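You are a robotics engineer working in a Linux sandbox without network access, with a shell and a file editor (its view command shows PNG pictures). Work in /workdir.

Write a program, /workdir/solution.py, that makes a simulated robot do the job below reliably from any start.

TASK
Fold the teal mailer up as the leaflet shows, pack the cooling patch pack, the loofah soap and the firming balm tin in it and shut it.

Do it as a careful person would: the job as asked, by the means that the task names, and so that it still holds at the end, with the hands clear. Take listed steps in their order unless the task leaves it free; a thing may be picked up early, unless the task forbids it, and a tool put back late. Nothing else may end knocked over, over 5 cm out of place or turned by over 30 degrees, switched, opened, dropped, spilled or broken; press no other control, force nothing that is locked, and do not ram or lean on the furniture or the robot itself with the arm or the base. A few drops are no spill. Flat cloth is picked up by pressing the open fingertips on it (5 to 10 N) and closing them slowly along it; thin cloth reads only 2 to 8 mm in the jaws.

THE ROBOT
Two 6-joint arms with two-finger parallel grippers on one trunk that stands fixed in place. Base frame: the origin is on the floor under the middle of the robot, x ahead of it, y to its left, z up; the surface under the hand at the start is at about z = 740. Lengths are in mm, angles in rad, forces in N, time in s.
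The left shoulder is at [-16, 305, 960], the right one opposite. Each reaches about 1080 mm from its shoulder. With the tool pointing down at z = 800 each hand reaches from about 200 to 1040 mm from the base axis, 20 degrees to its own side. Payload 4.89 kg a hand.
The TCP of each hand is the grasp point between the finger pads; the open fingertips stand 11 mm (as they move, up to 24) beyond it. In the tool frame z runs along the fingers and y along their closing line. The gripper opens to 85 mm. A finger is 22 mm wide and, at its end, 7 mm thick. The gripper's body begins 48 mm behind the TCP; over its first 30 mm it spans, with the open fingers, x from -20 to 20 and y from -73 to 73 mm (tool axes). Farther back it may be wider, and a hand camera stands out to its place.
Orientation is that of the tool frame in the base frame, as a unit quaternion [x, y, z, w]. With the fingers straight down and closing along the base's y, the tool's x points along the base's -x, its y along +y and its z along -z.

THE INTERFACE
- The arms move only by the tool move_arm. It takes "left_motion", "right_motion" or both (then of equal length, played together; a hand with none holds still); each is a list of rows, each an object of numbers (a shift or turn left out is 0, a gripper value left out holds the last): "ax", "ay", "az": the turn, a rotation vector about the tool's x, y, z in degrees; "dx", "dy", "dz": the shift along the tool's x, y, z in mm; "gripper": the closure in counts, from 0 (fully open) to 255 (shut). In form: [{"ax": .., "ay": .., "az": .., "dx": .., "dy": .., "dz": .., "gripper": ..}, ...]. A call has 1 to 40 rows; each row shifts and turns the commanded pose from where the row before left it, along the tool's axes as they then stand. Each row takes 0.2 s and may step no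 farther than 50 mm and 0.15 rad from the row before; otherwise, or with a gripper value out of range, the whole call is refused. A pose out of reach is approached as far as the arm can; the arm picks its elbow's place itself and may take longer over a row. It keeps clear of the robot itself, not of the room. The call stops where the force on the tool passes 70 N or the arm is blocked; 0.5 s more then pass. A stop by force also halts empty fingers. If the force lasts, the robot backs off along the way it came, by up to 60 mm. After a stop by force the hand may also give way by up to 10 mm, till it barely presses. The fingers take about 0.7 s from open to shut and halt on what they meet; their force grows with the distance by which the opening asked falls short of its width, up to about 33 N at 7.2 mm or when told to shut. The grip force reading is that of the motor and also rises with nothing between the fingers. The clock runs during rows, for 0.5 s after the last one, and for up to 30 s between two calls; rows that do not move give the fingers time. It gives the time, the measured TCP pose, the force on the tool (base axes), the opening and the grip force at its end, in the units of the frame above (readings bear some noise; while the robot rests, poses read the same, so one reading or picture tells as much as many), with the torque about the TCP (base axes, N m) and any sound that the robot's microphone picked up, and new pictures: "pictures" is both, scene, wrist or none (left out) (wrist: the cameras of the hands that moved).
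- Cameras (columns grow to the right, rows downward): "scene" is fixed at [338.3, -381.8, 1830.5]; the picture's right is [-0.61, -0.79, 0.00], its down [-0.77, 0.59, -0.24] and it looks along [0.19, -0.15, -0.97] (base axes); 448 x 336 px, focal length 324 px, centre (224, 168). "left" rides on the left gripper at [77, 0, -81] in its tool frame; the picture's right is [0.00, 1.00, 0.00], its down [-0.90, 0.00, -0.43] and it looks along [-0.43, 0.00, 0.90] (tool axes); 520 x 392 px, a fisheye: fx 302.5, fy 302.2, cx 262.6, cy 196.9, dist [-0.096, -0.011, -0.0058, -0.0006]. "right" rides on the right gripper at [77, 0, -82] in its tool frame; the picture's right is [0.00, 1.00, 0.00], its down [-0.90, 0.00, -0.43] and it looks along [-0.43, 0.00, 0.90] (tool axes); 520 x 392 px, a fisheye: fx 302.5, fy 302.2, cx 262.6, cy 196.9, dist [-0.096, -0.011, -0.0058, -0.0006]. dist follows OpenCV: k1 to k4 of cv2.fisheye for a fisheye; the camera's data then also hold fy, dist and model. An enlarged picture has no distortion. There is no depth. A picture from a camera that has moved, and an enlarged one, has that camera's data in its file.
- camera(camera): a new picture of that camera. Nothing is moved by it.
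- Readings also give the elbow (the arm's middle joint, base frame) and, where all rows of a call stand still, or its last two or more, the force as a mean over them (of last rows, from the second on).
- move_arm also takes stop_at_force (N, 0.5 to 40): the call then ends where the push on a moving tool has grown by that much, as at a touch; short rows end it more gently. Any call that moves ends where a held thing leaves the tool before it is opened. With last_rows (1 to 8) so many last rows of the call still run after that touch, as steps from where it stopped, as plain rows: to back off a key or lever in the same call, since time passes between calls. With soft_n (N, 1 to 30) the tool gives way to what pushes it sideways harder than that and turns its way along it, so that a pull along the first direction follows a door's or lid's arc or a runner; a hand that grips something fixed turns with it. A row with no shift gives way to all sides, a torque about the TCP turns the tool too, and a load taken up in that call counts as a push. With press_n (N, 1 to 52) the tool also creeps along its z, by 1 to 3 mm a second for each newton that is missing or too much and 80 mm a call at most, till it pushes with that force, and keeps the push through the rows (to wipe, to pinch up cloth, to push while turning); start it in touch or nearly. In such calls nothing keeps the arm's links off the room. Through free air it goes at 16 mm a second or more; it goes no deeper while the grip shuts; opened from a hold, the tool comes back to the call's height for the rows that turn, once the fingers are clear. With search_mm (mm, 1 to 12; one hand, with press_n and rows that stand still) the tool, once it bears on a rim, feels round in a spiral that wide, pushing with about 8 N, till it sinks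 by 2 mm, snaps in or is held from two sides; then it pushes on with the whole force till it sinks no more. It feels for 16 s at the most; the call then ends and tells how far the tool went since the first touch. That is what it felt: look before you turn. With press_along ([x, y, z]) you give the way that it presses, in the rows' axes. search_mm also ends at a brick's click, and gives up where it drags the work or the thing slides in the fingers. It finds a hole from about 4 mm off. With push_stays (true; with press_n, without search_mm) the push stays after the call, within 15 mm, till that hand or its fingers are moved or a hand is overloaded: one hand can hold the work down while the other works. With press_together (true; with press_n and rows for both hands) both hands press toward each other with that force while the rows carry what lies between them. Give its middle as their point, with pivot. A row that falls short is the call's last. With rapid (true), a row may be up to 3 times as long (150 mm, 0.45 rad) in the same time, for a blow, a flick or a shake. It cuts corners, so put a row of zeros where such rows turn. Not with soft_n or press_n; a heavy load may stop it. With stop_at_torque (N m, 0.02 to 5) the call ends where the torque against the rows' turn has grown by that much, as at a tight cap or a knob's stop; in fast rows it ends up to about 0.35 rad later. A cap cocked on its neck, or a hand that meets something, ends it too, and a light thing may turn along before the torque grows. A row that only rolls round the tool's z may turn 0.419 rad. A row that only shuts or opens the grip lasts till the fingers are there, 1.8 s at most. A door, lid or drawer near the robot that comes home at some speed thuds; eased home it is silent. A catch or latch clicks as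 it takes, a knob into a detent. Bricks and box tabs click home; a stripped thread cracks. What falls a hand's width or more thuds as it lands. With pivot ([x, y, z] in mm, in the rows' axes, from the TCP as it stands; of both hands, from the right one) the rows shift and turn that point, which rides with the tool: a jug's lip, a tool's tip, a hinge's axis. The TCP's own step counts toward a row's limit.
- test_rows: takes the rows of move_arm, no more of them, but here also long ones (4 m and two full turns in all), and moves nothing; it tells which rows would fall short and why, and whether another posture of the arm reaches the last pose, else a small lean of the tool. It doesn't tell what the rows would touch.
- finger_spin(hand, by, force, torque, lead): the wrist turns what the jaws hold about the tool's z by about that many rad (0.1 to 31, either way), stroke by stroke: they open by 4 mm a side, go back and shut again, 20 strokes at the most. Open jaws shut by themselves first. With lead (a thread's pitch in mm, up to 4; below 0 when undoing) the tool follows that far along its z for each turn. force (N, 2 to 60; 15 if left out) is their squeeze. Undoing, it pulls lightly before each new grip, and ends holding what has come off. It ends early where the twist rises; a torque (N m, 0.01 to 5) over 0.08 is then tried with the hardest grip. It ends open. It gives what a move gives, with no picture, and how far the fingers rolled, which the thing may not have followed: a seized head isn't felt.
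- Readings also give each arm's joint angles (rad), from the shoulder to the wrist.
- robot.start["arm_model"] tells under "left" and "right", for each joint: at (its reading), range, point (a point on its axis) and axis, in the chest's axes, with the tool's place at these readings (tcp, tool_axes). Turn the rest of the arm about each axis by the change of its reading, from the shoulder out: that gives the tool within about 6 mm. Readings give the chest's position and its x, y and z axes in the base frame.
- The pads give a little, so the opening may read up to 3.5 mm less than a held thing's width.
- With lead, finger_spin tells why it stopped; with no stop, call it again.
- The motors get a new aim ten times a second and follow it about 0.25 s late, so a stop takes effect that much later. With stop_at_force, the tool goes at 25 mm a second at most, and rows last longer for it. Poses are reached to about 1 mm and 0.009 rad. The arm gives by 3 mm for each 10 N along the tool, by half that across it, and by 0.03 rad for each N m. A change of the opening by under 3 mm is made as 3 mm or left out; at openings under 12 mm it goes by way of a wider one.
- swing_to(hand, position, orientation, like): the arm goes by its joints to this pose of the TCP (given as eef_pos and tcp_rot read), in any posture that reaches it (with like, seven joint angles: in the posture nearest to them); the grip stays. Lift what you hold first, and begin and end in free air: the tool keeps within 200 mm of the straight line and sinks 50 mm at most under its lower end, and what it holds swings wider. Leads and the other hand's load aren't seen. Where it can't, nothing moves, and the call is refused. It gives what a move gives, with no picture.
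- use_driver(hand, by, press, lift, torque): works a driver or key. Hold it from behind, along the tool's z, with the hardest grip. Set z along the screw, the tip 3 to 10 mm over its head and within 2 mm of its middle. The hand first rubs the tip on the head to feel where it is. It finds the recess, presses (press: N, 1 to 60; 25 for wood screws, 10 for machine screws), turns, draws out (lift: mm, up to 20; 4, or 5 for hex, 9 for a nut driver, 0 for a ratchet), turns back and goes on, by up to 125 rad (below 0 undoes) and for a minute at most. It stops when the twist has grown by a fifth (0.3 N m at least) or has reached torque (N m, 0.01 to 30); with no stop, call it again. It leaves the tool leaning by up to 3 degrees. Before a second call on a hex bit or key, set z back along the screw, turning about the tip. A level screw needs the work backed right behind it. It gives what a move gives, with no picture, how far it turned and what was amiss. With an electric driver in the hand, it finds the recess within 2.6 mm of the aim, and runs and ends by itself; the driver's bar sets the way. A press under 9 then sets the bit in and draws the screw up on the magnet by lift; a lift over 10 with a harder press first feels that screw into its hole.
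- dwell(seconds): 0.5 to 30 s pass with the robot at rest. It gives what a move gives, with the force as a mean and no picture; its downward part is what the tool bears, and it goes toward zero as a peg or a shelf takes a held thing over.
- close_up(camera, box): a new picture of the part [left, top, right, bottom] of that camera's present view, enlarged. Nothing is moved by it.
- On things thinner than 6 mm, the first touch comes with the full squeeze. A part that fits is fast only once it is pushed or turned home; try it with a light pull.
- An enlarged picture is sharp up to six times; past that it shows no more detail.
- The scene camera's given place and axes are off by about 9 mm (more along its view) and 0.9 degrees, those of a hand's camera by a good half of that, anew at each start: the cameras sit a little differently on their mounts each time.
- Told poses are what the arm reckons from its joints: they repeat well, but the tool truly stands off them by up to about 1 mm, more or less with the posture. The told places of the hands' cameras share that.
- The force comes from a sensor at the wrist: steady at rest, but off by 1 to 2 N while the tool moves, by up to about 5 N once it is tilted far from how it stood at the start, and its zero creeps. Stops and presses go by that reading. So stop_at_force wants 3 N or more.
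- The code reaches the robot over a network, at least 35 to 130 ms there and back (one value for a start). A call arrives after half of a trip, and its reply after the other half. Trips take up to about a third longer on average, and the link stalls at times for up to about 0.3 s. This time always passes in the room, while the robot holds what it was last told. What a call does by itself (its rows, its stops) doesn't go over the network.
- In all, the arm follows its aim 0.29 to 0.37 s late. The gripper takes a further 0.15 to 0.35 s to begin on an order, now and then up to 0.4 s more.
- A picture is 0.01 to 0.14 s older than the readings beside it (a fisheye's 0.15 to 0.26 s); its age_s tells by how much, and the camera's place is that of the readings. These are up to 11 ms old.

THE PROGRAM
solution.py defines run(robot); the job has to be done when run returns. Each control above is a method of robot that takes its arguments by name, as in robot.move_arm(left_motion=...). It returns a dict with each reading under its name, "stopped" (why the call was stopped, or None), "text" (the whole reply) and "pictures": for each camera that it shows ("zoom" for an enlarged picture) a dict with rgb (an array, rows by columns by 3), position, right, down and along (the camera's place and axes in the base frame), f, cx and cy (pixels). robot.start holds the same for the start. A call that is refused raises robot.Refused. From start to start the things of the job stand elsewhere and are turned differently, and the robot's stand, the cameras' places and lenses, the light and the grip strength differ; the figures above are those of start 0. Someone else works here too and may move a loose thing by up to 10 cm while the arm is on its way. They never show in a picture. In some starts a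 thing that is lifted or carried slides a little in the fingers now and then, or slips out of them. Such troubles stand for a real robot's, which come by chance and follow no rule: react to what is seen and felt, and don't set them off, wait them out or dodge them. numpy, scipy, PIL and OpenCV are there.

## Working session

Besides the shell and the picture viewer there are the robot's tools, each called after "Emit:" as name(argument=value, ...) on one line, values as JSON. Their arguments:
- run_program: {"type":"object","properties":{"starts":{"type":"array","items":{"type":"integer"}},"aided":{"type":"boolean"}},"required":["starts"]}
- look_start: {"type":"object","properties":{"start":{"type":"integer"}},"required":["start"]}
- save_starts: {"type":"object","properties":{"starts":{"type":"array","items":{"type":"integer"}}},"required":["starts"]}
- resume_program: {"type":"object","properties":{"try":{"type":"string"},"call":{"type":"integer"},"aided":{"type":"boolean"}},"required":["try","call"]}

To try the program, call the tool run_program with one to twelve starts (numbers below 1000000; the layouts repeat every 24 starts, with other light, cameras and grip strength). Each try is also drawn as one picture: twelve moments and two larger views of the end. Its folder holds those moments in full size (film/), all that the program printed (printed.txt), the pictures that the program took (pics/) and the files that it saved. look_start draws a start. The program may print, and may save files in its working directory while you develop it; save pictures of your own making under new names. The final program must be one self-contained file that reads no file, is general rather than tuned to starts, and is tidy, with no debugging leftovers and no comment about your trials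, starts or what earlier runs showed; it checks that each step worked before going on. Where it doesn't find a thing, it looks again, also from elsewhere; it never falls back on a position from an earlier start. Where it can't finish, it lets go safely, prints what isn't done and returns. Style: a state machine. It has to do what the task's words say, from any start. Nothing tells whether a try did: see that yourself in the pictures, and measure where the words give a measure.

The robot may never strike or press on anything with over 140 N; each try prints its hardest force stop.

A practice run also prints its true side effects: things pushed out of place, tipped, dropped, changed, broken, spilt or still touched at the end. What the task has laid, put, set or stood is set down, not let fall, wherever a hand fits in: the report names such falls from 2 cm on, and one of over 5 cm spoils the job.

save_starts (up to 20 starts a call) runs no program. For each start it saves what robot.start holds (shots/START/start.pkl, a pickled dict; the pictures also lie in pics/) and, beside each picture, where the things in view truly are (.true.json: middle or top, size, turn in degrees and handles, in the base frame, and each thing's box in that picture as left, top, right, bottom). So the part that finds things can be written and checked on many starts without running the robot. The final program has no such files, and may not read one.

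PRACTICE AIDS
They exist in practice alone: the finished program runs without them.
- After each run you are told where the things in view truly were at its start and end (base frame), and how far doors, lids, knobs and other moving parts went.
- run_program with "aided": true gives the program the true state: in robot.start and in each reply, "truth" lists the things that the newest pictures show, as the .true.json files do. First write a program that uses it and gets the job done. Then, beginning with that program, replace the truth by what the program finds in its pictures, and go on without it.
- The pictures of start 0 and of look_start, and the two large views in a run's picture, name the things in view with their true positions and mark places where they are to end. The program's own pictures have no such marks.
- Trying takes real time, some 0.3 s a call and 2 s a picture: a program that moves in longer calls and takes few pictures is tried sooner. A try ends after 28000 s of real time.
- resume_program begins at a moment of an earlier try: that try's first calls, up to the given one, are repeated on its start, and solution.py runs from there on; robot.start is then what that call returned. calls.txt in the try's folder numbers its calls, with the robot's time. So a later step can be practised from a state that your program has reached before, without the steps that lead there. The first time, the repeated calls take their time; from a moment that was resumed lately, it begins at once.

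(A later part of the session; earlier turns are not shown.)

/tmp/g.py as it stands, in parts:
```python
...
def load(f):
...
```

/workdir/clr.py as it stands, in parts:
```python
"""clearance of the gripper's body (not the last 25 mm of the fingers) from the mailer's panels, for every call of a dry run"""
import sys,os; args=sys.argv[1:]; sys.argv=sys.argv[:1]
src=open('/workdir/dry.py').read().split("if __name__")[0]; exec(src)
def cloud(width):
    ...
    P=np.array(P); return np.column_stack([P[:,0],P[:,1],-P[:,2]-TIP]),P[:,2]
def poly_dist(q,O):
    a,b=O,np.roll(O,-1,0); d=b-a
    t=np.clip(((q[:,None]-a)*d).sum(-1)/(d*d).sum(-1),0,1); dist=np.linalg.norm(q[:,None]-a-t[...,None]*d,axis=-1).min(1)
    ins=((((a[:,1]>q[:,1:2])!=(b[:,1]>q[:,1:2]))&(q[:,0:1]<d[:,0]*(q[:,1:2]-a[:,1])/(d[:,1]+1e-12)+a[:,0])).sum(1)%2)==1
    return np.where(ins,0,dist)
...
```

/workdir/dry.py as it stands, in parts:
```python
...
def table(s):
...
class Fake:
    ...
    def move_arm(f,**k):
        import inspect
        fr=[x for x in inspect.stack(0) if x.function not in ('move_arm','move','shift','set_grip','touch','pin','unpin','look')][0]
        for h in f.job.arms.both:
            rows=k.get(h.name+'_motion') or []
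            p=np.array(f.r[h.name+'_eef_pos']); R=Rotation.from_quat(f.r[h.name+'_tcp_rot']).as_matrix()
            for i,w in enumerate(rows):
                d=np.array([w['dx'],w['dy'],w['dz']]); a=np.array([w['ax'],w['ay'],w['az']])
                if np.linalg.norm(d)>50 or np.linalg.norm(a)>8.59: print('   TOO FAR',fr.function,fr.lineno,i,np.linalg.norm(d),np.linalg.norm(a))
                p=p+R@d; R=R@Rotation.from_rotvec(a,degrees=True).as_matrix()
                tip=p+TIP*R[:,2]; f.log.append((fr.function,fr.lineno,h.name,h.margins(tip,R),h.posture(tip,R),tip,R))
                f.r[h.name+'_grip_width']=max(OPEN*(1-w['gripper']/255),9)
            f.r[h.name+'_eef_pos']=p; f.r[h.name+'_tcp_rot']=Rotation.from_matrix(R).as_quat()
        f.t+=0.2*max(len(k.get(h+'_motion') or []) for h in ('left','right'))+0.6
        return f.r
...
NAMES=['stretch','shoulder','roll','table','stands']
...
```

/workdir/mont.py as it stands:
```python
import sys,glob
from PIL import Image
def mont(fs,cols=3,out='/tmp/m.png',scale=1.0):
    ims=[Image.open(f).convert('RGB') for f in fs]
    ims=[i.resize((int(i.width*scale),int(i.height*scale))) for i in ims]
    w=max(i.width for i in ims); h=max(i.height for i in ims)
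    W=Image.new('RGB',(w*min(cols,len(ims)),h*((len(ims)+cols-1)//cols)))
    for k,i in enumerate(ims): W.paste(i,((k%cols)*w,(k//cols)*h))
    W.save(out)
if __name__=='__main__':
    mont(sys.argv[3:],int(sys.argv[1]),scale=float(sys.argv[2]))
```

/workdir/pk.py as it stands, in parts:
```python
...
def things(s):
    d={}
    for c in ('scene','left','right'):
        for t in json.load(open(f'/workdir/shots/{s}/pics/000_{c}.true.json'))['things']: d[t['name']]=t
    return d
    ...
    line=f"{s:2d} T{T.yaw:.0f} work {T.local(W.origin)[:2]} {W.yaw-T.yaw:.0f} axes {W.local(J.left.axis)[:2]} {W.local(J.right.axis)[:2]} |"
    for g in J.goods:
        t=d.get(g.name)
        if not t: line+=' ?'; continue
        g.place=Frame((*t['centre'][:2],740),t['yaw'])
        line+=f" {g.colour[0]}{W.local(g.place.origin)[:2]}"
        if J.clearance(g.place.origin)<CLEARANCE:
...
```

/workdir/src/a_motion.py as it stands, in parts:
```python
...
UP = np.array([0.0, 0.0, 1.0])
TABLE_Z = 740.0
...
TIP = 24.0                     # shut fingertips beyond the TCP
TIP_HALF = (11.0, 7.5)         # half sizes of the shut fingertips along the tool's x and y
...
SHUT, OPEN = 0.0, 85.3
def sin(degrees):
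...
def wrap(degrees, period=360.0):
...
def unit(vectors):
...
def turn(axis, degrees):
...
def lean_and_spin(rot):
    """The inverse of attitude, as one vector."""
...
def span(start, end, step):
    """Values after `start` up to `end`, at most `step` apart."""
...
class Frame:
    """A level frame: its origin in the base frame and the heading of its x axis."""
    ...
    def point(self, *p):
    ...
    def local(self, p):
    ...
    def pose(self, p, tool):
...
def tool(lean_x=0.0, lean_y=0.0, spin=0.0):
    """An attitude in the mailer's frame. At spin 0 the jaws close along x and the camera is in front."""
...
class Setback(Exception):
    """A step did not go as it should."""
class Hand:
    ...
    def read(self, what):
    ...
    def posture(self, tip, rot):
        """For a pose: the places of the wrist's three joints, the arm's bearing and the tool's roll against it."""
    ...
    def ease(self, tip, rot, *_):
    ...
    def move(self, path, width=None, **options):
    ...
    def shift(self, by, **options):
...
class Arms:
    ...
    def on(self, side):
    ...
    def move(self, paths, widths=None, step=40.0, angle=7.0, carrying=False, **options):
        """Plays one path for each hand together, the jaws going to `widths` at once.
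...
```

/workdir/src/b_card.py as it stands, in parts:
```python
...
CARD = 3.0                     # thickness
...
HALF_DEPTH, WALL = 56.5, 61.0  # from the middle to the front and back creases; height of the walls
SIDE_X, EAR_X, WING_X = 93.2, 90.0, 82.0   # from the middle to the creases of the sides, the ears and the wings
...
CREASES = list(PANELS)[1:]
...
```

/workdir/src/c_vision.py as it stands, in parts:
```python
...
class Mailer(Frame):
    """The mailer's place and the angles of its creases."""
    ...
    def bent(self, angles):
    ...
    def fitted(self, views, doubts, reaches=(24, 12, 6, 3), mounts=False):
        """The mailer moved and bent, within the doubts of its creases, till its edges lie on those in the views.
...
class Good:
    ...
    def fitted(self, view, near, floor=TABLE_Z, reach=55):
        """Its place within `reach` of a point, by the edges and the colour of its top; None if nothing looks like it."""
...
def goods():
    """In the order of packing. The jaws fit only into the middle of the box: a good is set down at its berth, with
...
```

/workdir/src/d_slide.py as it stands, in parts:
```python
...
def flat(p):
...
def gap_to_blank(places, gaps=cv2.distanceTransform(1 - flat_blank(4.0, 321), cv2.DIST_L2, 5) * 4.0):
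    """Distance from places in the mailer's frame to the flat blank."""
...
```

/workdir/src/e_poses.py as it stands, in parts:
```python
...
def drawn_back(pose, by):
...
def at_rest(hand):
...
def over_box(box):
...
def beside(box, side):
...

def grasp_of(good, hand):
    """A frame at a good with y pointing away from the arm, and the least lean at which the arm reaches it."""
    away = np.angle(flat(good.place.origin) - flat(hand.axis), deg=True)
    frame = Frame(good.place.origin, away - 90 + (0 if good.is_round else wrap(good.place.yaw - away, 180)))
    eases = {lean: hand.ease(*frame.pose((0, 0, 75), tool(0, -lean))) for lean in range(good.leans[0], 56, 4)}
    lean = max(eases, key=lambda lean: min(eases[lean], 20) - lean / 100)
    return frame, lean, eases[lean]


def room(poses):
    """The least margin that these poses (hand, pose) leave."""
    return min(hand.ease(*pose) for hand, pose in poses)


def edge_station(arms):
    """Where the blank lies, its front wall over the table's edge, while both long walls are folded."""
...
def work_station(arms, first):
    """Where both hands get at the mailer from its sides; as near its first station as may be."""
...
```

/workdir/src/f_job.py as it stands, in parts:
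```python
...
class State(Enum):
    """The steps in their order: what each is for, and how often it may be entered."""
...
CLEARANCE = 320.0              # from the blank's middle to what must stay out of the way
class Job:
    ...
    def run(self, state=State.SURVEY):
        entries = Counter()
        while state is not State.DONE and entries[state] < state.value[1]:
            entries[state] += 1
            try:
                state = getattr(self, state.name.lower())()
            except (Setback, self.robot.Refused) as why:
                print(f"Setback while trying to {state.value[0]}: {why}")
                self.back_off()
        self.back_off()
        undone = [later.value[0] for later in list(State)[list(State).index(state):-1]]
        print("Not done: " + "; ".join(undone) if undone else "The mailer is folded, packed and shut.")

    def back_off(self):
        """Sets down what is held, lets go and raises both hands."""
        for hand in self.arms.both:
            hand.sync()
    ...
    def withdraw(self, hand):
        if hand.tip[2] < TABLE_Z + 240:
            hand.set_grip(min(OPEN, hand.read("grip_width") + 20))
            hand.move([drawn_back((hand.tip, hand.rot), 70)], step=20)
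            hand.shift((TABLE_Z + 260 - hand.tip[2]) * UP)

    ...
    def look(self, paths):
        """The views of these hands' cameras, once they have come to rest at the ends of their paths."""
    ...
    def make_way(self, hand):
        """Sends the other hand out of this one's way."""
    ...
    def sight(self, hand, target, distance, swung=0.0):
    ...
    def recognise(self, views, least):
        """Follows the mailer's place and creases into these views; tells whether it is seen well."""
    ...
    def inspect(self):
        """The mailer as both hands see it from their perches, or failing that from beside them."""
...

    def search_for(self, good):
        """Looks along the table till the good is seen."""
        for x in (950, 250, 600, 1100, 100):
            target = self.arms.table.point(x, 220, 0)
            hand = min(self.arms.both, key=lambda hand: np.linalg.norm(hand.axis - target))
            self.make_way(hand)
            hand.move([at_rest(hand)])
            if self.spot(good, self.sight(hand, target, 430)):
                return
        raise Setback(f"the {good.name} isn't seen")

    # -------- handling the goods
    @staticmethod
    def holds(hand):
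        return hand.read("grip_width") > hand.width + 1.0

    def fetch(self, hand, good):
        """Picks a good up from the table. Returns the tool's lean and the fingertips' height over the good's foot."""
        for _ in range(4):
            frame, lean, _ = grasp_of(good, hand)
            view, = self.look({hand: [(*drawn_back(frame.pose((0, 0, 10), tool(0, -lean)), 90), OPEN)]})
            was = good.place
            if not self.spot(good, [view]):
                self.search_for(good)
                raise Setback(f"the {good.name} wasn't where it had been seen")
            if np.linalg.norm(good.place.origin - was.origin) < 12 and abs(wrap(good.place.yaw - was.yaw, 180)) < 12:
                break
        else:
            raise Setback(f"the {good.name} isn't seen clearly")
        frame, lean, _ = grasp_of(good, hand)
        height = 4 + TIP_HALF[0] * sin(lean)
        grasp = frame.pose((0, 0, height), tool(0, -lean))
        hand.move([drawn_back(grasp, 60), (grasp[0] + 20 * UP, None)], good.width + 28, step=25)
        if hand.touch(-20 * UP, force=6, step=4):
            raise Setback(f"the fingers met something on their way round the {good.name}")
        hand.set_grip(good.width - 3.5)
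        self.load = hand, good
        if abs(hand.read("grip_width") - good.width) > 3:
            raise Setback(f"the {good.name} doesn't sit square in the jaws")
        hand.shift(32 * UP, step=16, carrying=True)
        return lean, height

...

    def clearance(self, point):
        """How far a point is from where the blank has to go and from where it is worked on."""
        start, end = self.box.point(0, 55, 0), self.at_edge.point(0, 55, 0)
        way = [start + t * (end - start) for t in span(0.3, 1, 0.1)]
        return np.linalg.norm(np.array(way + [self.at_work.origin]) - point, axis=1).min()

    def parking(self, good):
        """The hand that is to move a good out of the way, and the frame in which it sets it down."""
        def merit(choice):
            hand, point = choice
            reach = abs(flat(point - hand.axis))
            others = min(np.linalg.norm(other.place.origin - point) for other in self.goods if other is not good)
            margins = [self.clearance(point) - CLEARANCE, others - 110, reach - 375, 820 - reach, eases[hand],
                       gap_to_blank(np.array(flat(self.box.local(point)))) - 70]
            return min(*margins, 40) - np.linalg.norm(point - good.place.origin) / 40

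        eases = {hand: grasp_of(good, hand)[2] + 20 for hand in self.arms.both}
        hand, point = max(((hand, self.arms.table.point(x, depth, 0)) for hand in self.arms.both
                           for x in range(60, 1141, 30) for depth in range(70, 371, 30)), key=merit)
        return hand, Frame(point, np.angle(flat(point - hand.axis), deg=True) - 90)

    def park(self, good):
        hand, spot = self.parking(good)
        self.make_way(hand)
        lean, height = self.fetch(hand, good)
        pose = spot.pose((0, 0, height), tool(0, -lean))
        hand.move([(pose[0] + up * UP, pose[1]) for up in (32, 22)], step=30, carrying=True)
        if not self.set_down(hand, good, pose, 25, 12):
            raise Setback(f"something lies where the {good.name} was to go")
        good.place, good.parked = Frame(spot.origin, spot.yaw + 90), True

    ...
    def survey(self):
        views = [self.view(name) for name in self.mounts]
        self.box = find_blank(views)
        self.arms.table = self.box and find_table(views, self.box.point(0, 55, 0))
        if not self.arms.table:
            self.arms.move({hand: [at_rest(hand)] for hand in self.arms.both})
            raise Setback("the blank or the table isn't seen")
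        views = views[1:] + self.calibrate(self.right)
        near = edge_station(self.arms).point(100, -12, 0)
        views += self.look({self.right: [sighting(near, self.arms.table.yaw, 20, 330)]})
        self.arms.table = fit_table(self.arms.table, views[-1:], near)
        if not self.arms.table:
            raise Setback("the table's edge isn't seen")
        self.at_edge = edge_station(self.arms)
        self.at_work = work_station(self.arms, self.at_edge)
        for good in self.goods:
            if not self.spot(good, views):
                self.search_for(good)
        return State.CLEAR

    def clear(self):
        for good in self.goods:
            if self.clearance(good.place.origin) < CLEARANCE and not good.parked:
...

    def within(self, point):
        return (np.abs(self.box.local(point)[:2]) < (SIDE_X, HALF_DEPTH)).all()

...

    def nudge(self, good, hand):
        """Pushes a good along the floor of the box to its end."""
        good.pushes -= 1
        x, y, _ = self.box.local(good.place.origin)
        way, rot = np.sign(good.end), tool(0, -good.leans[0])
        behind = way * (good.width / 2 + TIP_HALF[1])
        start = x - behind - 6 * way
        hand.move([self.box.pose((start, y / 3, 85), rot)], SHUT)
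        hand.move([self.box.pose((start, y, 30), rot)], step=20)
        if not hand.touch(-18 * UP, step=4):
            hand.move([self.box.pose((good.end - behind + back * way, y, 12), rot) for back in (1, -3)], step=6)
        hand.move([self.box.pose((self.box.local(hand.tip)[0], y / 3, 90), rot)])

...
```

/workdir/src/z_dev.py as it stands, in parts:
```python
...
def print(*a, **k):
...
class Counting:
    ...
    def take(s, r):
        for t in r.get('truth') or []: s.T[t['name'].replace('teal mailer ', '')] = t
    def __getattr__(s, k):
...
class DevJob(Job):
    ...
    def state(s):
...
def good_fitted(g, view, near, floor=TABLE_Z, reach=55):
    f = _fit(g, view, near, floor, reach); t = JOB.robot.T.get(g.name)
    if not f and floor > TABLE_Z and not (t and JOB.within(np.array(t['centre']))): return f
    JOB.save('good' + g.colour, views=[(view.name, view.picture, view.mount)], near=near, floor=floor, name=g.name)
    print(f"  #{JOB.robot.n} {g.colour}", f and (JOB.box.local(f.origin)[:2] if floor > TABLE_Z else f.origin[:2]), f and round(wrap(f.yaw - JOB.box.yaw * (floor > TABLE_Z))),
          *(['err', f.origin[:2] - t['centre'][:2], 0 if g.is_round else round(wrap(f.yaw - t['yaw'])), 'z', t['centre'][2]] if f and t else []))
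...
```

```bash
cd /workdir && python3 - <<'E'
s=open('pk.py').read()
s=s.replace("""    for g in J.goods:
        t=d.get(g.name)
        if not t: line+=' ?'; continue
        g.place=Frame((*t['centre'][:2],740),t['yaw'])
""","""    for g in J.goods:
        t=d.get(g.name); g.place=Frame((*t['centre'][:2],740),t['yaw']) if t else Frame(T.point(1190,400,0),0)
    for g in J.goods:
""")
open('pk.py','w').write(s)
E
python3 pk.py
```

```text
 0 T-90 work [190. 200.] 0 axes [-514. -462.] [ 326. -463.] | p[816. -18.] b[ 28. 156.]>r[620. 170.] y[   6. -107.]>r[770. 140.]
 1 T-45 work [460. 140.] -24 axes [-571. -435.] [ 213. -734.] | p[440. 233.] b[-220.   86.]>l[-349.   96.] y[-230.  -99.]>r[-322. -187.]
 2 T-90 work [180. 100.] 0 axes [-548. -454.] [ 292. -455.] | p[601. 242.] b[ 28. 164.]>r[630. -30.] y[66.  0.]>r[690. 120.]
 3 T-45 work [460. 140.] -24 axes [-656. -371.] [ 128. -671.] | p[372. 251.] b[-243.   60.]>l[-349.   96.] y[-207.  -50.]>r[-358. -105.]
 4 T-90 work [190. 140.] 0 axes [-614. -448.] [ 226. -449.] | p[670. 168.] b[-57. 116.]>r[740. -70.] y[ 72. -10.]>r[800.  80.]
 5 T-45 work [520. 140.] -24 axes [-615. -410.] [ 171. -707.] | p[359. 128.]>r[-389. -184.] b[-296.  119.]>l[-349.   96.] y[-235. -181.]>l[-422.  -35.]
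 6 T-90 work [180. 200.] 0 axes [-500. -462.] [ 340. -459.] | p[698. -52.] b[ 20. 170.]>r[630. 170.] y[219. 127.]>r[780. 140.]
 7 T-45 work [520. 140.] -24 axes [-612. -406.] [ 174. -702.] | p[293. 130.]>l[-349.   96.] b[-179. -118.]>r[-322. -187.] y[-212.  -17.]>l[-383.  -50.]
 8 T-45 work [520. 140.] -24 axes [-652. -377.] [ 134. -673.] | p[181. 344.] b[-153. -156.]>r[-310. -214.] y[-191.  -53.]>l[-368.  -10.]
 9 T-45 work [570. 120.] -24 axes [-541. -455.] [ 243. -755.] | p[366. 254.] b[-302.   -8.]>l[-382.  -28.] y[-309. -159.]
10 T-45 work [580. 140.] -24 axes [-568. -440.] [ 218. -737.] | p[312. 255.] b[-364.  -48.] y[-219.  -81.]>r[-310. -214.]
11 T-91 work [180. 220.] 0 axes [-486. -481.] [ 354. -471.] | p[812. -29.] b[229. 156.]>r[690. 150.] y[  61. -117.]>r[ 720. -150.]
12 T-45 work [470. 140.] -24 axes [-617. -407.] [ 168. -706.] | p[364. 157.] b[-309. -102.] y[-249.  143.]>l[-358.   92.]
13 T-90 work [190. 200.] 0 axes [-517. -462.] [ 323. -459.] | p[720.   6.] b[ -3. -25.]>r[650. 140.] y[128. 115.]>r[800. 140.]
14 T-44 work [450. 140.] -32 axes [-375. -550.] [ 441. -747.] | p[360. 169.] b[-224. -150.]>l[-348. -123.] y[-108. -111.]>l[-376.   36.]
15 T-90 work [190. 100.] 0 axes [-454. -457.] [ 386. -462.] | p[809. 157.] b[29. 45.]>r[560. 270.] y[279. 259.]>r[770.  -0.]
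16 T-90 work [190. 200.] 0 axes [-515. -462.] [ 325. -463.] | p[722.  44.] b[ 90. 129.]>r[ 710. -130.] y[212.  73.]>r[620. 170.]
17 T-45 work [400. 120.] -24 axes [-521. -450.] [ 261. -756.] | p[384. 223.] b[-155.  140.]>l[-357.  115.] y[-170.   -5.]>l[-351.  -47.]
18 T-90 work [190. 200.] 0 axes [-494. -466.] [ 346. -466.] | p[707. -89.] b[171.  -7.]>r[710. 170.] y[62.  5.]>r[800.  50.]
19 T-90 work [180. 200.] 0 axes [-491. -464.] [ 349. -462.] | p[836. -71.] b[ 15. -71.]>r[ 690. -130.] y[117. -55.]>r[750. 140.]
20 T-45 work [530. 140.] -32 axes [-390. -565.] [ 428. -754.] | p[207. 143.]>l[-368.   41.] b[-350. -113.] y[-216.  -74.]>l[-495.  -38.]
21 T-45 work [500. 140.] -24 axes [-660. -368.] [ 124. -669.] | p[411. 196.] b[-179.  -21.]>r[-343. -164.] y[-362.    8.]
22 T-45 work [500. 140.] -24 axes [-658. -382.] [ 129. -677.] | p[485. 158.] b[-240.   17.]>r[-343. -164.] y[-344.    3.]
23 T-90 work [180. 200.] 0 axes [-488. -463.] [ 352. -458.] | p[777. -34.] b[178. -87.]>r[870. 110.] y[27.  5.]>r[ 900. -130.]
```

```bash
cd /workdir && for s in 124 129; do echo $s; ls runs/064_start$s/pics | grep png | head -24 | tr '\n' ' '; echo; done; ls runs/064_start130/pics | grep png | tail -34 | tr '\n' ' '; grep -c . runs/064_start124/calls.txt; sed -n 14,60p runs/064_start129/calls.txt | tr '\n' ';'
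```

```text
124
000_left.png 000_right.png 000_scene.png 001_scene.png 002_left.png 003_right.png 007_right.png 009_right.png 012_right.png 015_right.png 018_right.png 032_right.png 042_right.png 044_right.png 058_right.png 066_right.png 074_right.png 082_right.png 090_right.png 097_right.png 104_right.png 108_left.png 110_left.png 113_left.png 
129
000_left.png 000_right.png 000_scene.png 001_scene.png 002_left.png 003_right.png 007_right.png 009_right.png 012_right.png 014_right.png 018_left.png 028_left.png 031_left.png 045_right.png 057_right.png 068_right.png 072_left.png 075_left.png 077_left.png 080_left.png 081_right.png 096_left.png 097_right.png 111_left.png 
123_left.png 124_right.png 142_left.png 143_right.png 160_left.png 161_right.png 193_left.png 194_right.png 221_left.png 222_right.png 236_right.png 239_right.png 251_right.png 259_right.png 263_left.png 275_left.png 282_left.png 285_left.png 294_left.png 297_left.png 299_left.png 314_left.png 317_left.png 329_left.png 331_left.png 332_right.png 344_left.png 345_right.png 356_left.png 357_right.png 372_left.png 373_right.png 389_left.png 390_right.png 366
14 27.4 s move_arm;15 27.5 s camera;16 29.1 s move_arm;17 30.8 s move_arm;18 33.1 s move_arm;19 35.4 s move_arm;20 36.8 s move_arm;21 38.5 s move_arm;22 40.7 s move_arm;23 40.7 s camera;24 42.4 s move_arm;25 42.4 s camera;26 44.0 s move_arm;27 45.8 s move_arm;28 48.0 s move_arm;29 49.1 s move_arm;30 51.6 s move_arm;31 54.1 s move_arm;32 56.2 s move_arm;33 57.7 s move_arm;34 59.6 s move_arm;35 64.5 s move_arm;36 64.8 s camera;37 69.7 s move_arm;38 74.4 s move_arm;39 76.5 s move_arm;40 83.6 s move_arm;41 85.1 s move_arm;42 89.4 s move_arm;43 94.1 s move_arm;44 94.1 s camera;45 98.7 s move_arm;46 102.0 s move_arm;47 104.2 s move_arm;48 107.0 s move_arm;49 108.5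 s move_arm;50 111.4 s move_arm;51 115.9 s move_arm;52 115.9 s camera;53 120.3 s move_arm;54 124.2 s move_arm;55 124.3 s camera;56 128.4 s move_arm;57 128.4 s camera;58 131.1 s move_arm;59 131.2 s camera;60 136.3 s move_arm;
```

```bash
cd /workdir/runs && python3 ../mont.py 4 0.6 064_start124/pics/{032,042,044}_right.png 064_start129/pics/{018,028,031}_left.png 064_start130/pics/{282,285,294,297,299,314,317,329}_left.png
```

```text
(no output)
```

View /tmp/m.png

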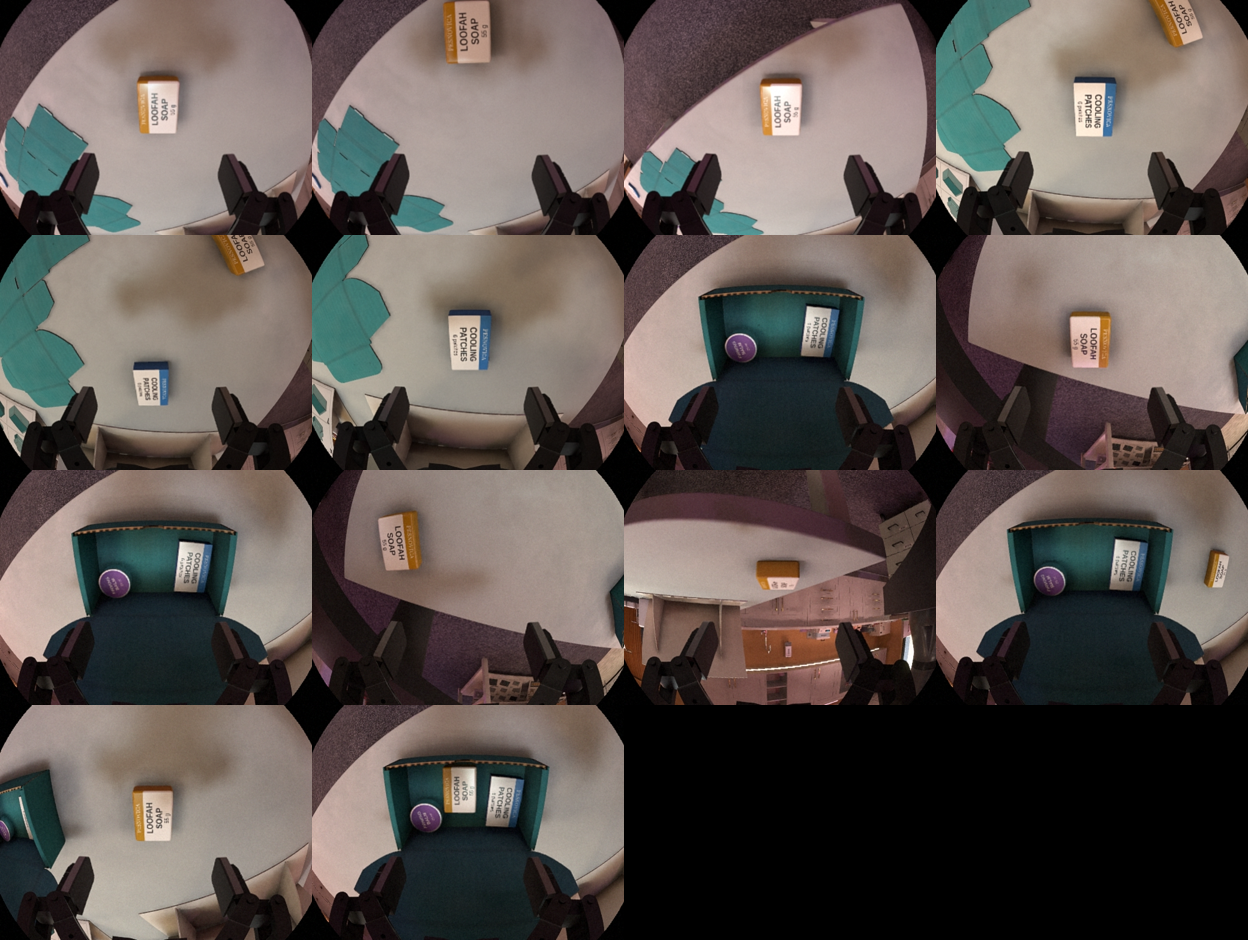

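```bash
cd /workdir && cp -r src /tmp/src_064 && python3 - <<'E'
import re
p='src/e_poses.py'; s=open(p).read()
old=s[s.index("def grasp_of(good, hand):"):s.index("def room(poses):")]
new='''def grasp_of(good, hand, steepest=54):
    """A frame at a good with y pointing away from the arm, the lean at which the arm best reaches it, and its ease."""
    away = np.angle(flat(good.place.origin) - flat(hand.axis), deg=True)
    frame = Frame(good.place.origin, away - 90 + (0 if good.is_round else wrap(good.place.yaw - away, 180)))
    eases = {lean: hand.ease(*frame.pose((0, 0, 75), tool(0, -lean))) for lean in range(good.leans[0], steepest + 1, 4)}
    lean = max(eases, key=lambda lean: min(eases[lean], 20) - lean / 3)
    return frame, lean, eases[lean]


'''
open(p,'w').write(s.replace(old,new))

p='src/f_job.py'; s=open(p).read()
def sub(a,b):
    global s
    assert s.count(a)==1,a
    s=s.replace(a,b)
old=s[s.index("    def search_for(self, good):"):s.index("    # -------- handling the goods")]
sub(old,'''    def found(self, good):
        """Looks along the table till the good is seen."""
        for x in (950, 250, 600, 1100, 100):
            target = self.arms.table.point(x, 220, 0)
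            hand = min(self.arms.both, key=lambda hand: np.linalg.norm(hand.axis - target))
            self.make_way(hand)
            hand.move([at_rest(hand)])
            if self.spot(good, self.sight(hand, target, 430)):
                return True
        return False

    def search_for(self, good):
        if not self.found(good):
            raise Setback(f"the {good.name} isn't seen")

''')
old=s[s.index("    def fetch(self, hand, good):"):s.index("        height = 4 + TIP_HALF[0] * sin(lean)")]
sub(old,'''    def fetch(self, hand, good, steepest=54):
        """Picks a good up from the table. Returns the tool's lean and the fingertips' height over the good's foot."""
        for _ in range(4):
            frame, lean, _ = grasp_of(good, hand, steepest)
            view, = self.look({hand: [(*drawn_back(frame.pose((0, 0, 10), tool(0, -lean)), 90), OPEN)]})
            was = good.place
            if not self.spot(good, [view]):
                self.withdraw(hand)
                self.search_for(good)
            elif np.linalg.norm(good.place.origin - was.origin) < 12 and abs(wrap(good.place.yaw - was.yaw, 180)) < 12:
                break
            if np.linalg.norm(good.place.origin - was.origin) > 40 or hand.tip[2] > TABLE_Z + 200:
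                raise Setback(f"the {good.name} wasn't where it had been seen")
        else:
            raise Setback(f"the {good.name} isn't seen clearly")
        frame, lean, _ = grasp_of(good, hand, steepest)
''')
old=s[s.index("    def clearance(self, point):"):s.index("    def park(self, good):")]
sub(old,'''    def clearance(self, point):
        """How far a point is from where the blank has to go and, to the side, from where it is worked on."""
        start, end = self.box.point(0, 55, 0), self.at_edge.point(0, 55, 0)
        way = [start + t * (end - start) for t in span(0.3, 1, 0.1)]
        return min(np.linalg.norm(np.array(way) - point, axis=1).min(), abs(self.at_work.local(point)[0]))

    def parking(self, good):
        """The hand that is to move a good out of the way, and the frame in which it sets it down."""
        def merit(choice):
            hand, spot = choice
            (_, lean, ease), point = grasps[hand], spot.origin
            reach = abs(flat(point - self.arms.on(self.at_work.local(point)[0]).axis))    # for the hand that packs it
            others = min(np.linalg.norm(other.place.origin - point) for other in self.goods if other is not good)
            margins = [self.clearance(point) - CLEARANCE, others - 110, reach - 400, 840 - reach,
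                       hand.ease(*spot.pose((0, 0, 40), tool(0, -lean))),
                       gap_to_blank(np.array(flat(self.box.local(point)))) - 70]
            return min(*margins, 30) + 2 * min(ease, 10) - lean / 4 - np.linalg.norm(point - good.place.origin) / 40

        grasps = {hand: grasp_of(good, hand) for hand in self.arms.both}
        points = [self.arms.table.point(x, depth, 0) for x in range(60, 1141, 30) for depth in range(70, 371, 30)]
        return max(((hand, Frame(point, np.angle(flat(point - hand.axis), deg=True) - 90))
                    for hand in self.arms.both for point in points), key=merit)

''')
old=s[s.index("        for good in self.goods:\n            place = good.fitted(view, self.box.origin"):s.index("    def within(self, point):")]
sub(old,'''        for good in self.goods:
            place = good.fitted(view, self.box.origin, TABLE_Z + CARD, reach=70)
            if place and self.within(place.origin):
                good.place, good.inside = place, True
        return

''')
open(p,'w').write(s)
E
grep -n "inside\|pushes" src/*.py
```

```text
src/a_motion.py:191:        """Comes down on a spot with shut fingertips, pushes on it with `force` and keeps the push."""
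src/c_vision.py:270:        self.parked, self.inside, self.pushes = False, False, 4
src/d_slide.py:31:    """Plans fingertip pushes on the flat blank. Places in the table's plane are complex numbers."""
src/f_job.py:514:    def look_inside(self, hand):
src/f_job.py:525:                good.place, good.inside = place, True
src/f_job.py:533:        self.look_inside(hand)
src/f_job.py:535:            if not good.inside:
src/f_job.py:538:            if good.end and good.pushes and self.box.local(good.place.origin)[0] / good.end < 0.96:
src/f_job.py:568:        good.inside = self.set_down(hand, good, box.pose((x, y, floor), rot), 4, 22)
src/f_job.py:569:        if not good.inside:
src/f_job.py:576:        good.pushes -= 1
src/z_dev.py:73:                    goods={g.colour: (fr(g.place), g.parked, bool(g.inside), g.pushes) for g in s.goods}, widths=[h.width for h in s.arms.both])
src/z_dev.py:80:        for g in s.goods: p, *rest = m['goods'][g.colour]; g.place = Frame(p[:3], p[3]); g.parked, g.inside, g.pushes = rest
```

```bash
cd /workdir && python3 - <<'E'
p='src/f_job.py'; s=open(p).read()
def sub(a,b):
    global s
    assert s.count(a)==1,a
    s=s.replace(a,b)
old=s[s.index("    def look_inside(self, hand):"):s.index("    def nudge(self, good, hand):")]
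sub(old,'''    def look_inside(self, hand):
        """Finds the box from above. Returns the goods that are seen in it."""
        self.make_way(hand)
        view, = self.look({hand: [over_box(self.box)]})
        if not self.recognise([view], 35):
            hand.move([at_rest(hand)])
            self.inspect()
            raise Setback("the box wasn't where it had been seen")
        seen = []
        for good in self.goods:
            place = good.fitted(view, self.box.origin, TABLE_Z + CARD, reach=70)
            if place and (np.abs(self.box.local(place.origin)[:2]) < (SIDE_X, HALF_DEPTH)).all():
                good.place, good.inside, good.hidden = place, True, False
                seen.append(good)
        return seen

    def pack(self):
        hand = min(self.arms.both, key=lambda hand: np.linalg.norm(hand.tip - self.box.origin) - hand.side * 20)
        seen = self.look_inside(hand)
        for good in self.goods:
            if not good.inside:
                self.put_in(good, hand)
            elif good not in seen and not good.hidden:      # if it isn't on the table, it lies askew or under another
                hand.move([at_rest(hand)])
                good.inside = good.hidden = not self.found(good)
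            elif good in seen and good.end and good.pushes and self.box.local(good.place.origin)[0] / good.end < 0.96:
                self.nudge(good, hand)
            else:
                continue
            return State.PACK
        return State.WINGS

    def berth(self, good):
        """The last good goes into the middle of the gap between the others, with room for a finger by the pack."""
        if good.end:
            return good.berth
        tin, pack = (self.box.local(other.place.origin)[0] for other in self.goods[:2])
        return np.clip((pack + tin) / 2 + 6, -18, 18), good.berth[1]

    def put_in(self, good, looker):
        """Carries a good low round the lid and over a side of the box; one that lies awkwardly is first moved."""
        box, (x, y) = self.box, self.berth(good)
        here = box.local(good.place.origin)
        side = 1 if here[0] > 0 else -1
        eases = {hand: grasp_of(good, hand, good.leans[1])[2] for hand in self.arms.both}
        hand = max(eases, key=lambda hand: min(eases[hand], 10) + 6 * (hand.side == side))
        looker.move([beside(box, side if hand is looker else looker.side)])
        if eases[hand] < 0:
            return self.park(good)
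        self.make_way(hand)
        lean, height = self.fetch(hand, good, good.leans[1])
        rot, floor = tool(0, -lean), height + CARD
        gate = (240 * side, -30, height + 32)
        way = [box.pose(point, rot) for point in (gate, (175 * side, -30, floor + 75), (x, y / 3, floor + 75))]
        hand.move([box.pose((gate[0], max(here[1], gate[1]), gate[2]), rot), way[0]], step=30, carrying=True)
        good.inside = True
        hand.move(way[1:], step=30, carrying=True)
        hand.move([box.pose((x, y / 3, floor + 45), rot), box.pose((x, y, floor + 27), rot)], step=12, carrying=True)
        good.place = Frame(box.point(x, y, 0), box.yaw + 90)
        if not self.set_down(hand, good, box.pose((x, y, floor), rot), 4, 22):
            hand.move(way[::-1], step=20, carrying=True)
            good.inside = False
            raise Setback(f"the {good.name} met something in the box")

''')
sub('''        print("Not done: " + "; ".join(undone) if undone else "The mailer is folded, packed and shut.")
''','''        print("Not done: " + "; ".join(undone) if undone else "The mailer is folded, packed and shut.")
        for good in self.goods:
            if good.hidden:
                print(f"The {good.name} was let go in the box, but could be made out neither there nor on the table.")
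''')
old=s[s.index("            if not self.spot(good, [view]):\n                self.withdraw"):s.index("        else:\n            raise Setback(f\"the {good.name} isn't seen clearly\")")]
sub(old,'''            if not self.spot(good, [view]):
                self.withdraw(hand)
                self.search_for(good)
                raise Setback(f"the {good.name} wasn't where it had been seen")
            off = np.linalg.norm(good.place.origin - was.origin)
            if off > 40:
                raise Setback(f"the {good.name} lies elsewhere now")
            if off < 12 and abs(wrap(good.place.yaw - was.yaw, 180)) < 12:
                break
''')
open(p,'w').write(s)
p='src/c_vision.py'; s=open(p).read()
sub("        self.parked, self.inside, self.pushes = False, False, 4\n","        self.parked = self.inside = self.hidden = False\n        self.pushes = 4            # that may still be tried to get it to its end of the box\n")
open(p,'w').write(s)
p='src/z_dev.py'; s=open(p).read()
sub("JOB.within(np.array(t['centre']))","(np.abs(JOB.box.local(t['centre'])[:2]) < (93, 56)).all()")
open(p,'w').write(s)
E
cat > mc.py <<'E'
"""Monte Carlo of CLEAR + PACK with displaced goods: kinematic margins, clearance from the open box, termination"""
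import sys; args=sys.argv[1:]; sys.argv=['x']; __name__='m'
exec(open('/workdir/clr.py').read().split("def poly_dist")[0].replace("args=sys.argv[1:]","pass"))
import inspect as _i
def things(s):
    d={}
    for c in ('scene','left','right'):
        for t in json.load(open(f'/workdir/shots/{s}/pics/000_{c}.true.json'))['things']: d[t['name']]=t
    return d
CL={w:cloud(w)[0][::2] for w in (48,85.3)}
BLOCKS=[((0,0,32),(95,59,32)),((0,62,145),(83,6,83)),((0,62,130),(134,6,20)),((0,62,120),(110,6,42)),((0,64,200),(76,8,30))]
def gap(box,hand,tip,R,width,post):
    P=tip+CL[48 if width<60 else 85.3]@R.T
    j,bearing,_=post; d=j[2]-hand.axis; r=np.linalg.norm(d); 
    a=(425**2-392**2+r*r)/(2*r); h=np.sqrt(max(425**2-a*a,0)); u=d/r; up=unit(UP-u*(u@UP)); elbow=hand.axis+a*u+h*up
    S=np.vstack([j,(j[0]+j[1])/2,(j[1]+j[2])/2,[j[2]+(elbow-j[2])*t for t in np.linspace(.1,1,8)]]); rad=np.array([55]*5+[45]*8)
    def dist(Q): 
        L=box.local(Q); return np.min([np.linalg.norm((np.abs(L-c)-hs).clip(0),axis=1) for c,hs in BLOCKS],0)
    g1,g2=dist(P).min(),(dist(S)-rad).min()
    return (g1,'hand') if g1<g2 else (g2,'arm')
class F2(Fake):
    def move_arm(f,**k):
        fr=sys._getframe(1)
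        while fr.f_code.co_name in ('move_arm','move','shift','set_grip','touch','pin','unpin','look'): fr=fr.f_back
        for h in f.job.arms.both:
            rows=k.get(h.name+'_motion') or []
            p=np.array(f.r[h.name+'_eef_pos']); R=Rotation.from_quat(f.r[h.name+'_tcp_rot']).as_matrix()
            for i,w in enumerate(rows):
                d=np.array([w['dx'],w['dy'],w['dz']]); a=np.array([w['ax'],w['ay'],w['az']])
                if np.linalg.norm(d)>50 or np.linalg.norm(a)>8.59: print('   TOO FAR',fr.f_code.co_name,i,np.linalg.norm(d),np.linalg.norm(a))
                p=p+R@d; R=R@turn(a,1); tip=p+TIP*R[:,2]; wd=OPEN*(1-w['gripper']/255)
                J=f.job; L=J.box.local(tip)
                g=gap(J.box,h,tip,R,wd,h.posture(tip,R)) if J.fast and not (abs(L[0])<70 and abs(L[1])<50 and L[2]<100) else (99,'')
                f.log.append((fr.f_code.co_name+':'+str(fr.f_lineno),h.name,h.margins(tip,R),g,L))
                f.r[h.name+'_grip_width']=wd+3.5*(J.true_hold(h) and wd<50)
            f.r[h.name+'_eef_pos']=p; f.r[h.name+'_tcp_rot']=Rotation.from_matrix(R).as_quat()
        return f.r
class D2(Dry):
    def true_hold(s,h): return True
    def spot(s,g,v):
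        if s.shift_at.get(g)==s.looks[g]:
            for _ in range(50):
                p=s.true[g].origin+np.append(s.rng.uniform(60,100)*unit(s.rng.normal(size=2)),0); L=s.arms.table.local(p); B=np.abs(s.box.local(p))
                if 40<L[0]<1160 and 40<L[1]<400 and (B[0]>150 or B[1]>115): s.true[g]=Frame(p,s.true[g].yaw+s.rng.uniform(-25,25)); break
        s.looks[g]+=1; g.place=s.true[g]; return True
    def set_down(s,hand,good,pose,*a):
        hand.move([pose]); s.load=None; hand.shift(75*UP)
        s.true[good]=Frame((*pose[0][:2],740),lean_and_spin(pose[1])[2]); s.events.append(f"{hand.name[0]}{good.colour[0]}{s.at_work.local(pose[0])[:2]}"); return True
    def look_inside(s,hand):
        s.make_way(hand); hand.move([over_box(s.box)])
        for g in s.goods: g.pushes=0
        return [g for g in s.goods if g.inside]
ST={}
def one(s,seed):
    f=F2(s); J=f.job=D2(f); T=J.arms.table=table(s); d=things(s); J.rng=np.random.default_rng(seed*24+s)
    if s not in ST: e=edge_station(J.arms); ST[s]=e,work_station(J.arms,e)
    J.at_edge,J.at_work=ST[s]; m=d['teal mailer']; J.box=Mailer(m['centre'],m['yaw']); J.true={}; J.events=[]; J.looks=Counter()
    for g in J.goods:
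        t=d.get(g.name); g.place=J.true[g]=Frame((*t['centre'][:2],740),t['yaw']) if t else Frame(T.point(950,200,0),0)
    J.shift_at={g:J.rng.integers(2) for g in J.goods} if seed else {}
    J.arms.move({h:[at_rest(h)] for h in J.arms.both}); f.log.clear()
    def loop(state,n):
        for k in range(n):
            try:
                if getattr(J,state.name.lower())() is not state: return k
            except Setback as e: J.events.append('!' if 'elsewhere' in str(e) else str(e)); J.back_off()
        return 'LOOP'
    a=loop(State.CLEAR,9); J.events.append('|')
    J.box=J.at_work.bent({c:90 for c in CREASES if 'wall' in c})
    J.arms.move({h:[beside(J.box,h.side)] for h in J.arms.both}); J.fast={1:1}
    b=loop(State.PACK,16); line=''
    for k,nm in enumerate(NAMES):
        w=min(f.log,key=lambda e:e[2][k])
        if w[2][k]<LIM[k]: line+=f" {nm} {w[2][k]:.0f} {w[1][0]}:{w[0]}{w[4]}"
    w=min(f.log,key=lambda e:e[3][0])
    if w[3][0]<8: line+=f" GAP {w[3][0]:.0f} {w[3][1]} {w[1][0]}:{w[0]}{w[4]}"
    if 'LOOP' in (a,b): line+=' LOOP'
    if line or VERB: print(s,seed,line,'  ',' '.join(J.events),flush=True)
    return bool(line)
LIM=[0,-15,0,0,-10]
VERB='v' in args; n=int(args[0]); starts=[int(a) for a in args[1:] if a!='v'] or range(24)
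print(sum(one(s,k) for s in starts for k in range(n)),'flagged')
E
time python3 mc.py 1 v; nproc
```

```text
0 0     rb[620. 170.] ry[770. 140.] | rp[15. 26.] rb[-16.   4.] ry[  6. -13.]
1 0     lb[-352.   29.] ly[-331.  -93.] | rp[15. 26.] lb[-16.   4.] ly[  6. -13.]
2 0     rb[600. -30.] ry[690.  90.] | rp[15. 26.] rb[-16.   4.] ry[  6. -13.]
3 0     lb[-352.   29.] ly[-331.  -93.] | rp[15. 26.] lb[-16.   4.] ly[  6. -13.]
4 0     rb[740. -40.] ry[800. 110.] | rp[15. 26.] rb[-16.   4.] ry[  5. -13.]
5 0     rp[-355.  -38.] lb[-486.   35.] ly[-349.   96.] | lp[15. 26.] lb[-16.   4.] ly[  5. -13.]
6 0     rb[630. 170.] ry[750.  80.] | rp[15. 26.] rb[-16.   4.] ry[  5. -13.]
7 0     rp[376.  91.] lb[-355.  -38.] ly[-486.   35.] | rp[15. 26.] lb[-16.   4.] ly[  5. -13.]
8 0     rp[376.  91.] lb[-355.  -38.] ly[-486.   35.] | rp[15. 26.] lb[-16.   4.] ly[  5. -13.]
9 0     lb[-367.   12.] ly[-516.  -22.] | rp[15. 26.] lb[-16.   4.] ly[  6. -13.]
10 0     rp[-349.   96.] ly[-486.   35.] | lp[15. 26.] lb[-16.   4.] ly[  5. -13.]
11 0     rb[690. 150.] ry[ 720. -150.] | rp[15. 26.] rb[-16.   4.] ry[  5. -13.]
12 0     lb[-364.  -42.] ly[-358.   92.] | rp[15. 26.] lb[-16.   4.] ly[  6. -13.]
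13 0     rb[650. 140.] ry[800. 140.] | rp[15. 26.] rb[-16.   4.] ry[  6. -13.]
14 0     lb[-364.  -97.] ly[-351.   52.] | rp[15. 26.] lb[-16.   4.] ly[  6. -13.]
15 0     rb[530. 270.] ry[680. 270.] | rp[15. 26.] rb[-16.   4.] ry[  6. -13.]
16 0     rb[620. 170.] ry[ 710. -100.] | rp[15. 26.] rb[-16.   4.] ry[  6. -13.]
17 0     lb[-357.  115.] ly[-351.  -47.] | rp[15. 26.] lb[-16.   4.] ly[  6. -13.]
18 0     rb[710. 170.] ry[800.  20.] | rp[15. 26.] rb[-16.   4.] ry[  6. -13.]
19 0     rb[ 690. -130.] ry[720. 170.] | rp[15. 26.] rb[-16.   4.] ry[  6. -13.]
20 0     lp[-368.   41.] ly[-495.  -38.] | lp[15. 26.] lb[-16.   4.] ly[  5. -13.]
21 0     lb[-496.   31.] | rp[15. 26.] lb[-16.   4.] ly[  6. -13.]
22 0     lb[-496.   31.] | rp[15. 26.] lb[-16.   4.] ly[  6. -13.]
23 0     rb[840. 110.] ry[ 900. -130.] | rp[15. 26.] rb[-16.   4.] ry[  5. -13.]
0 flagged
2
real	0m28.366s
user	0m28.347s
sys	0m0.076s
```

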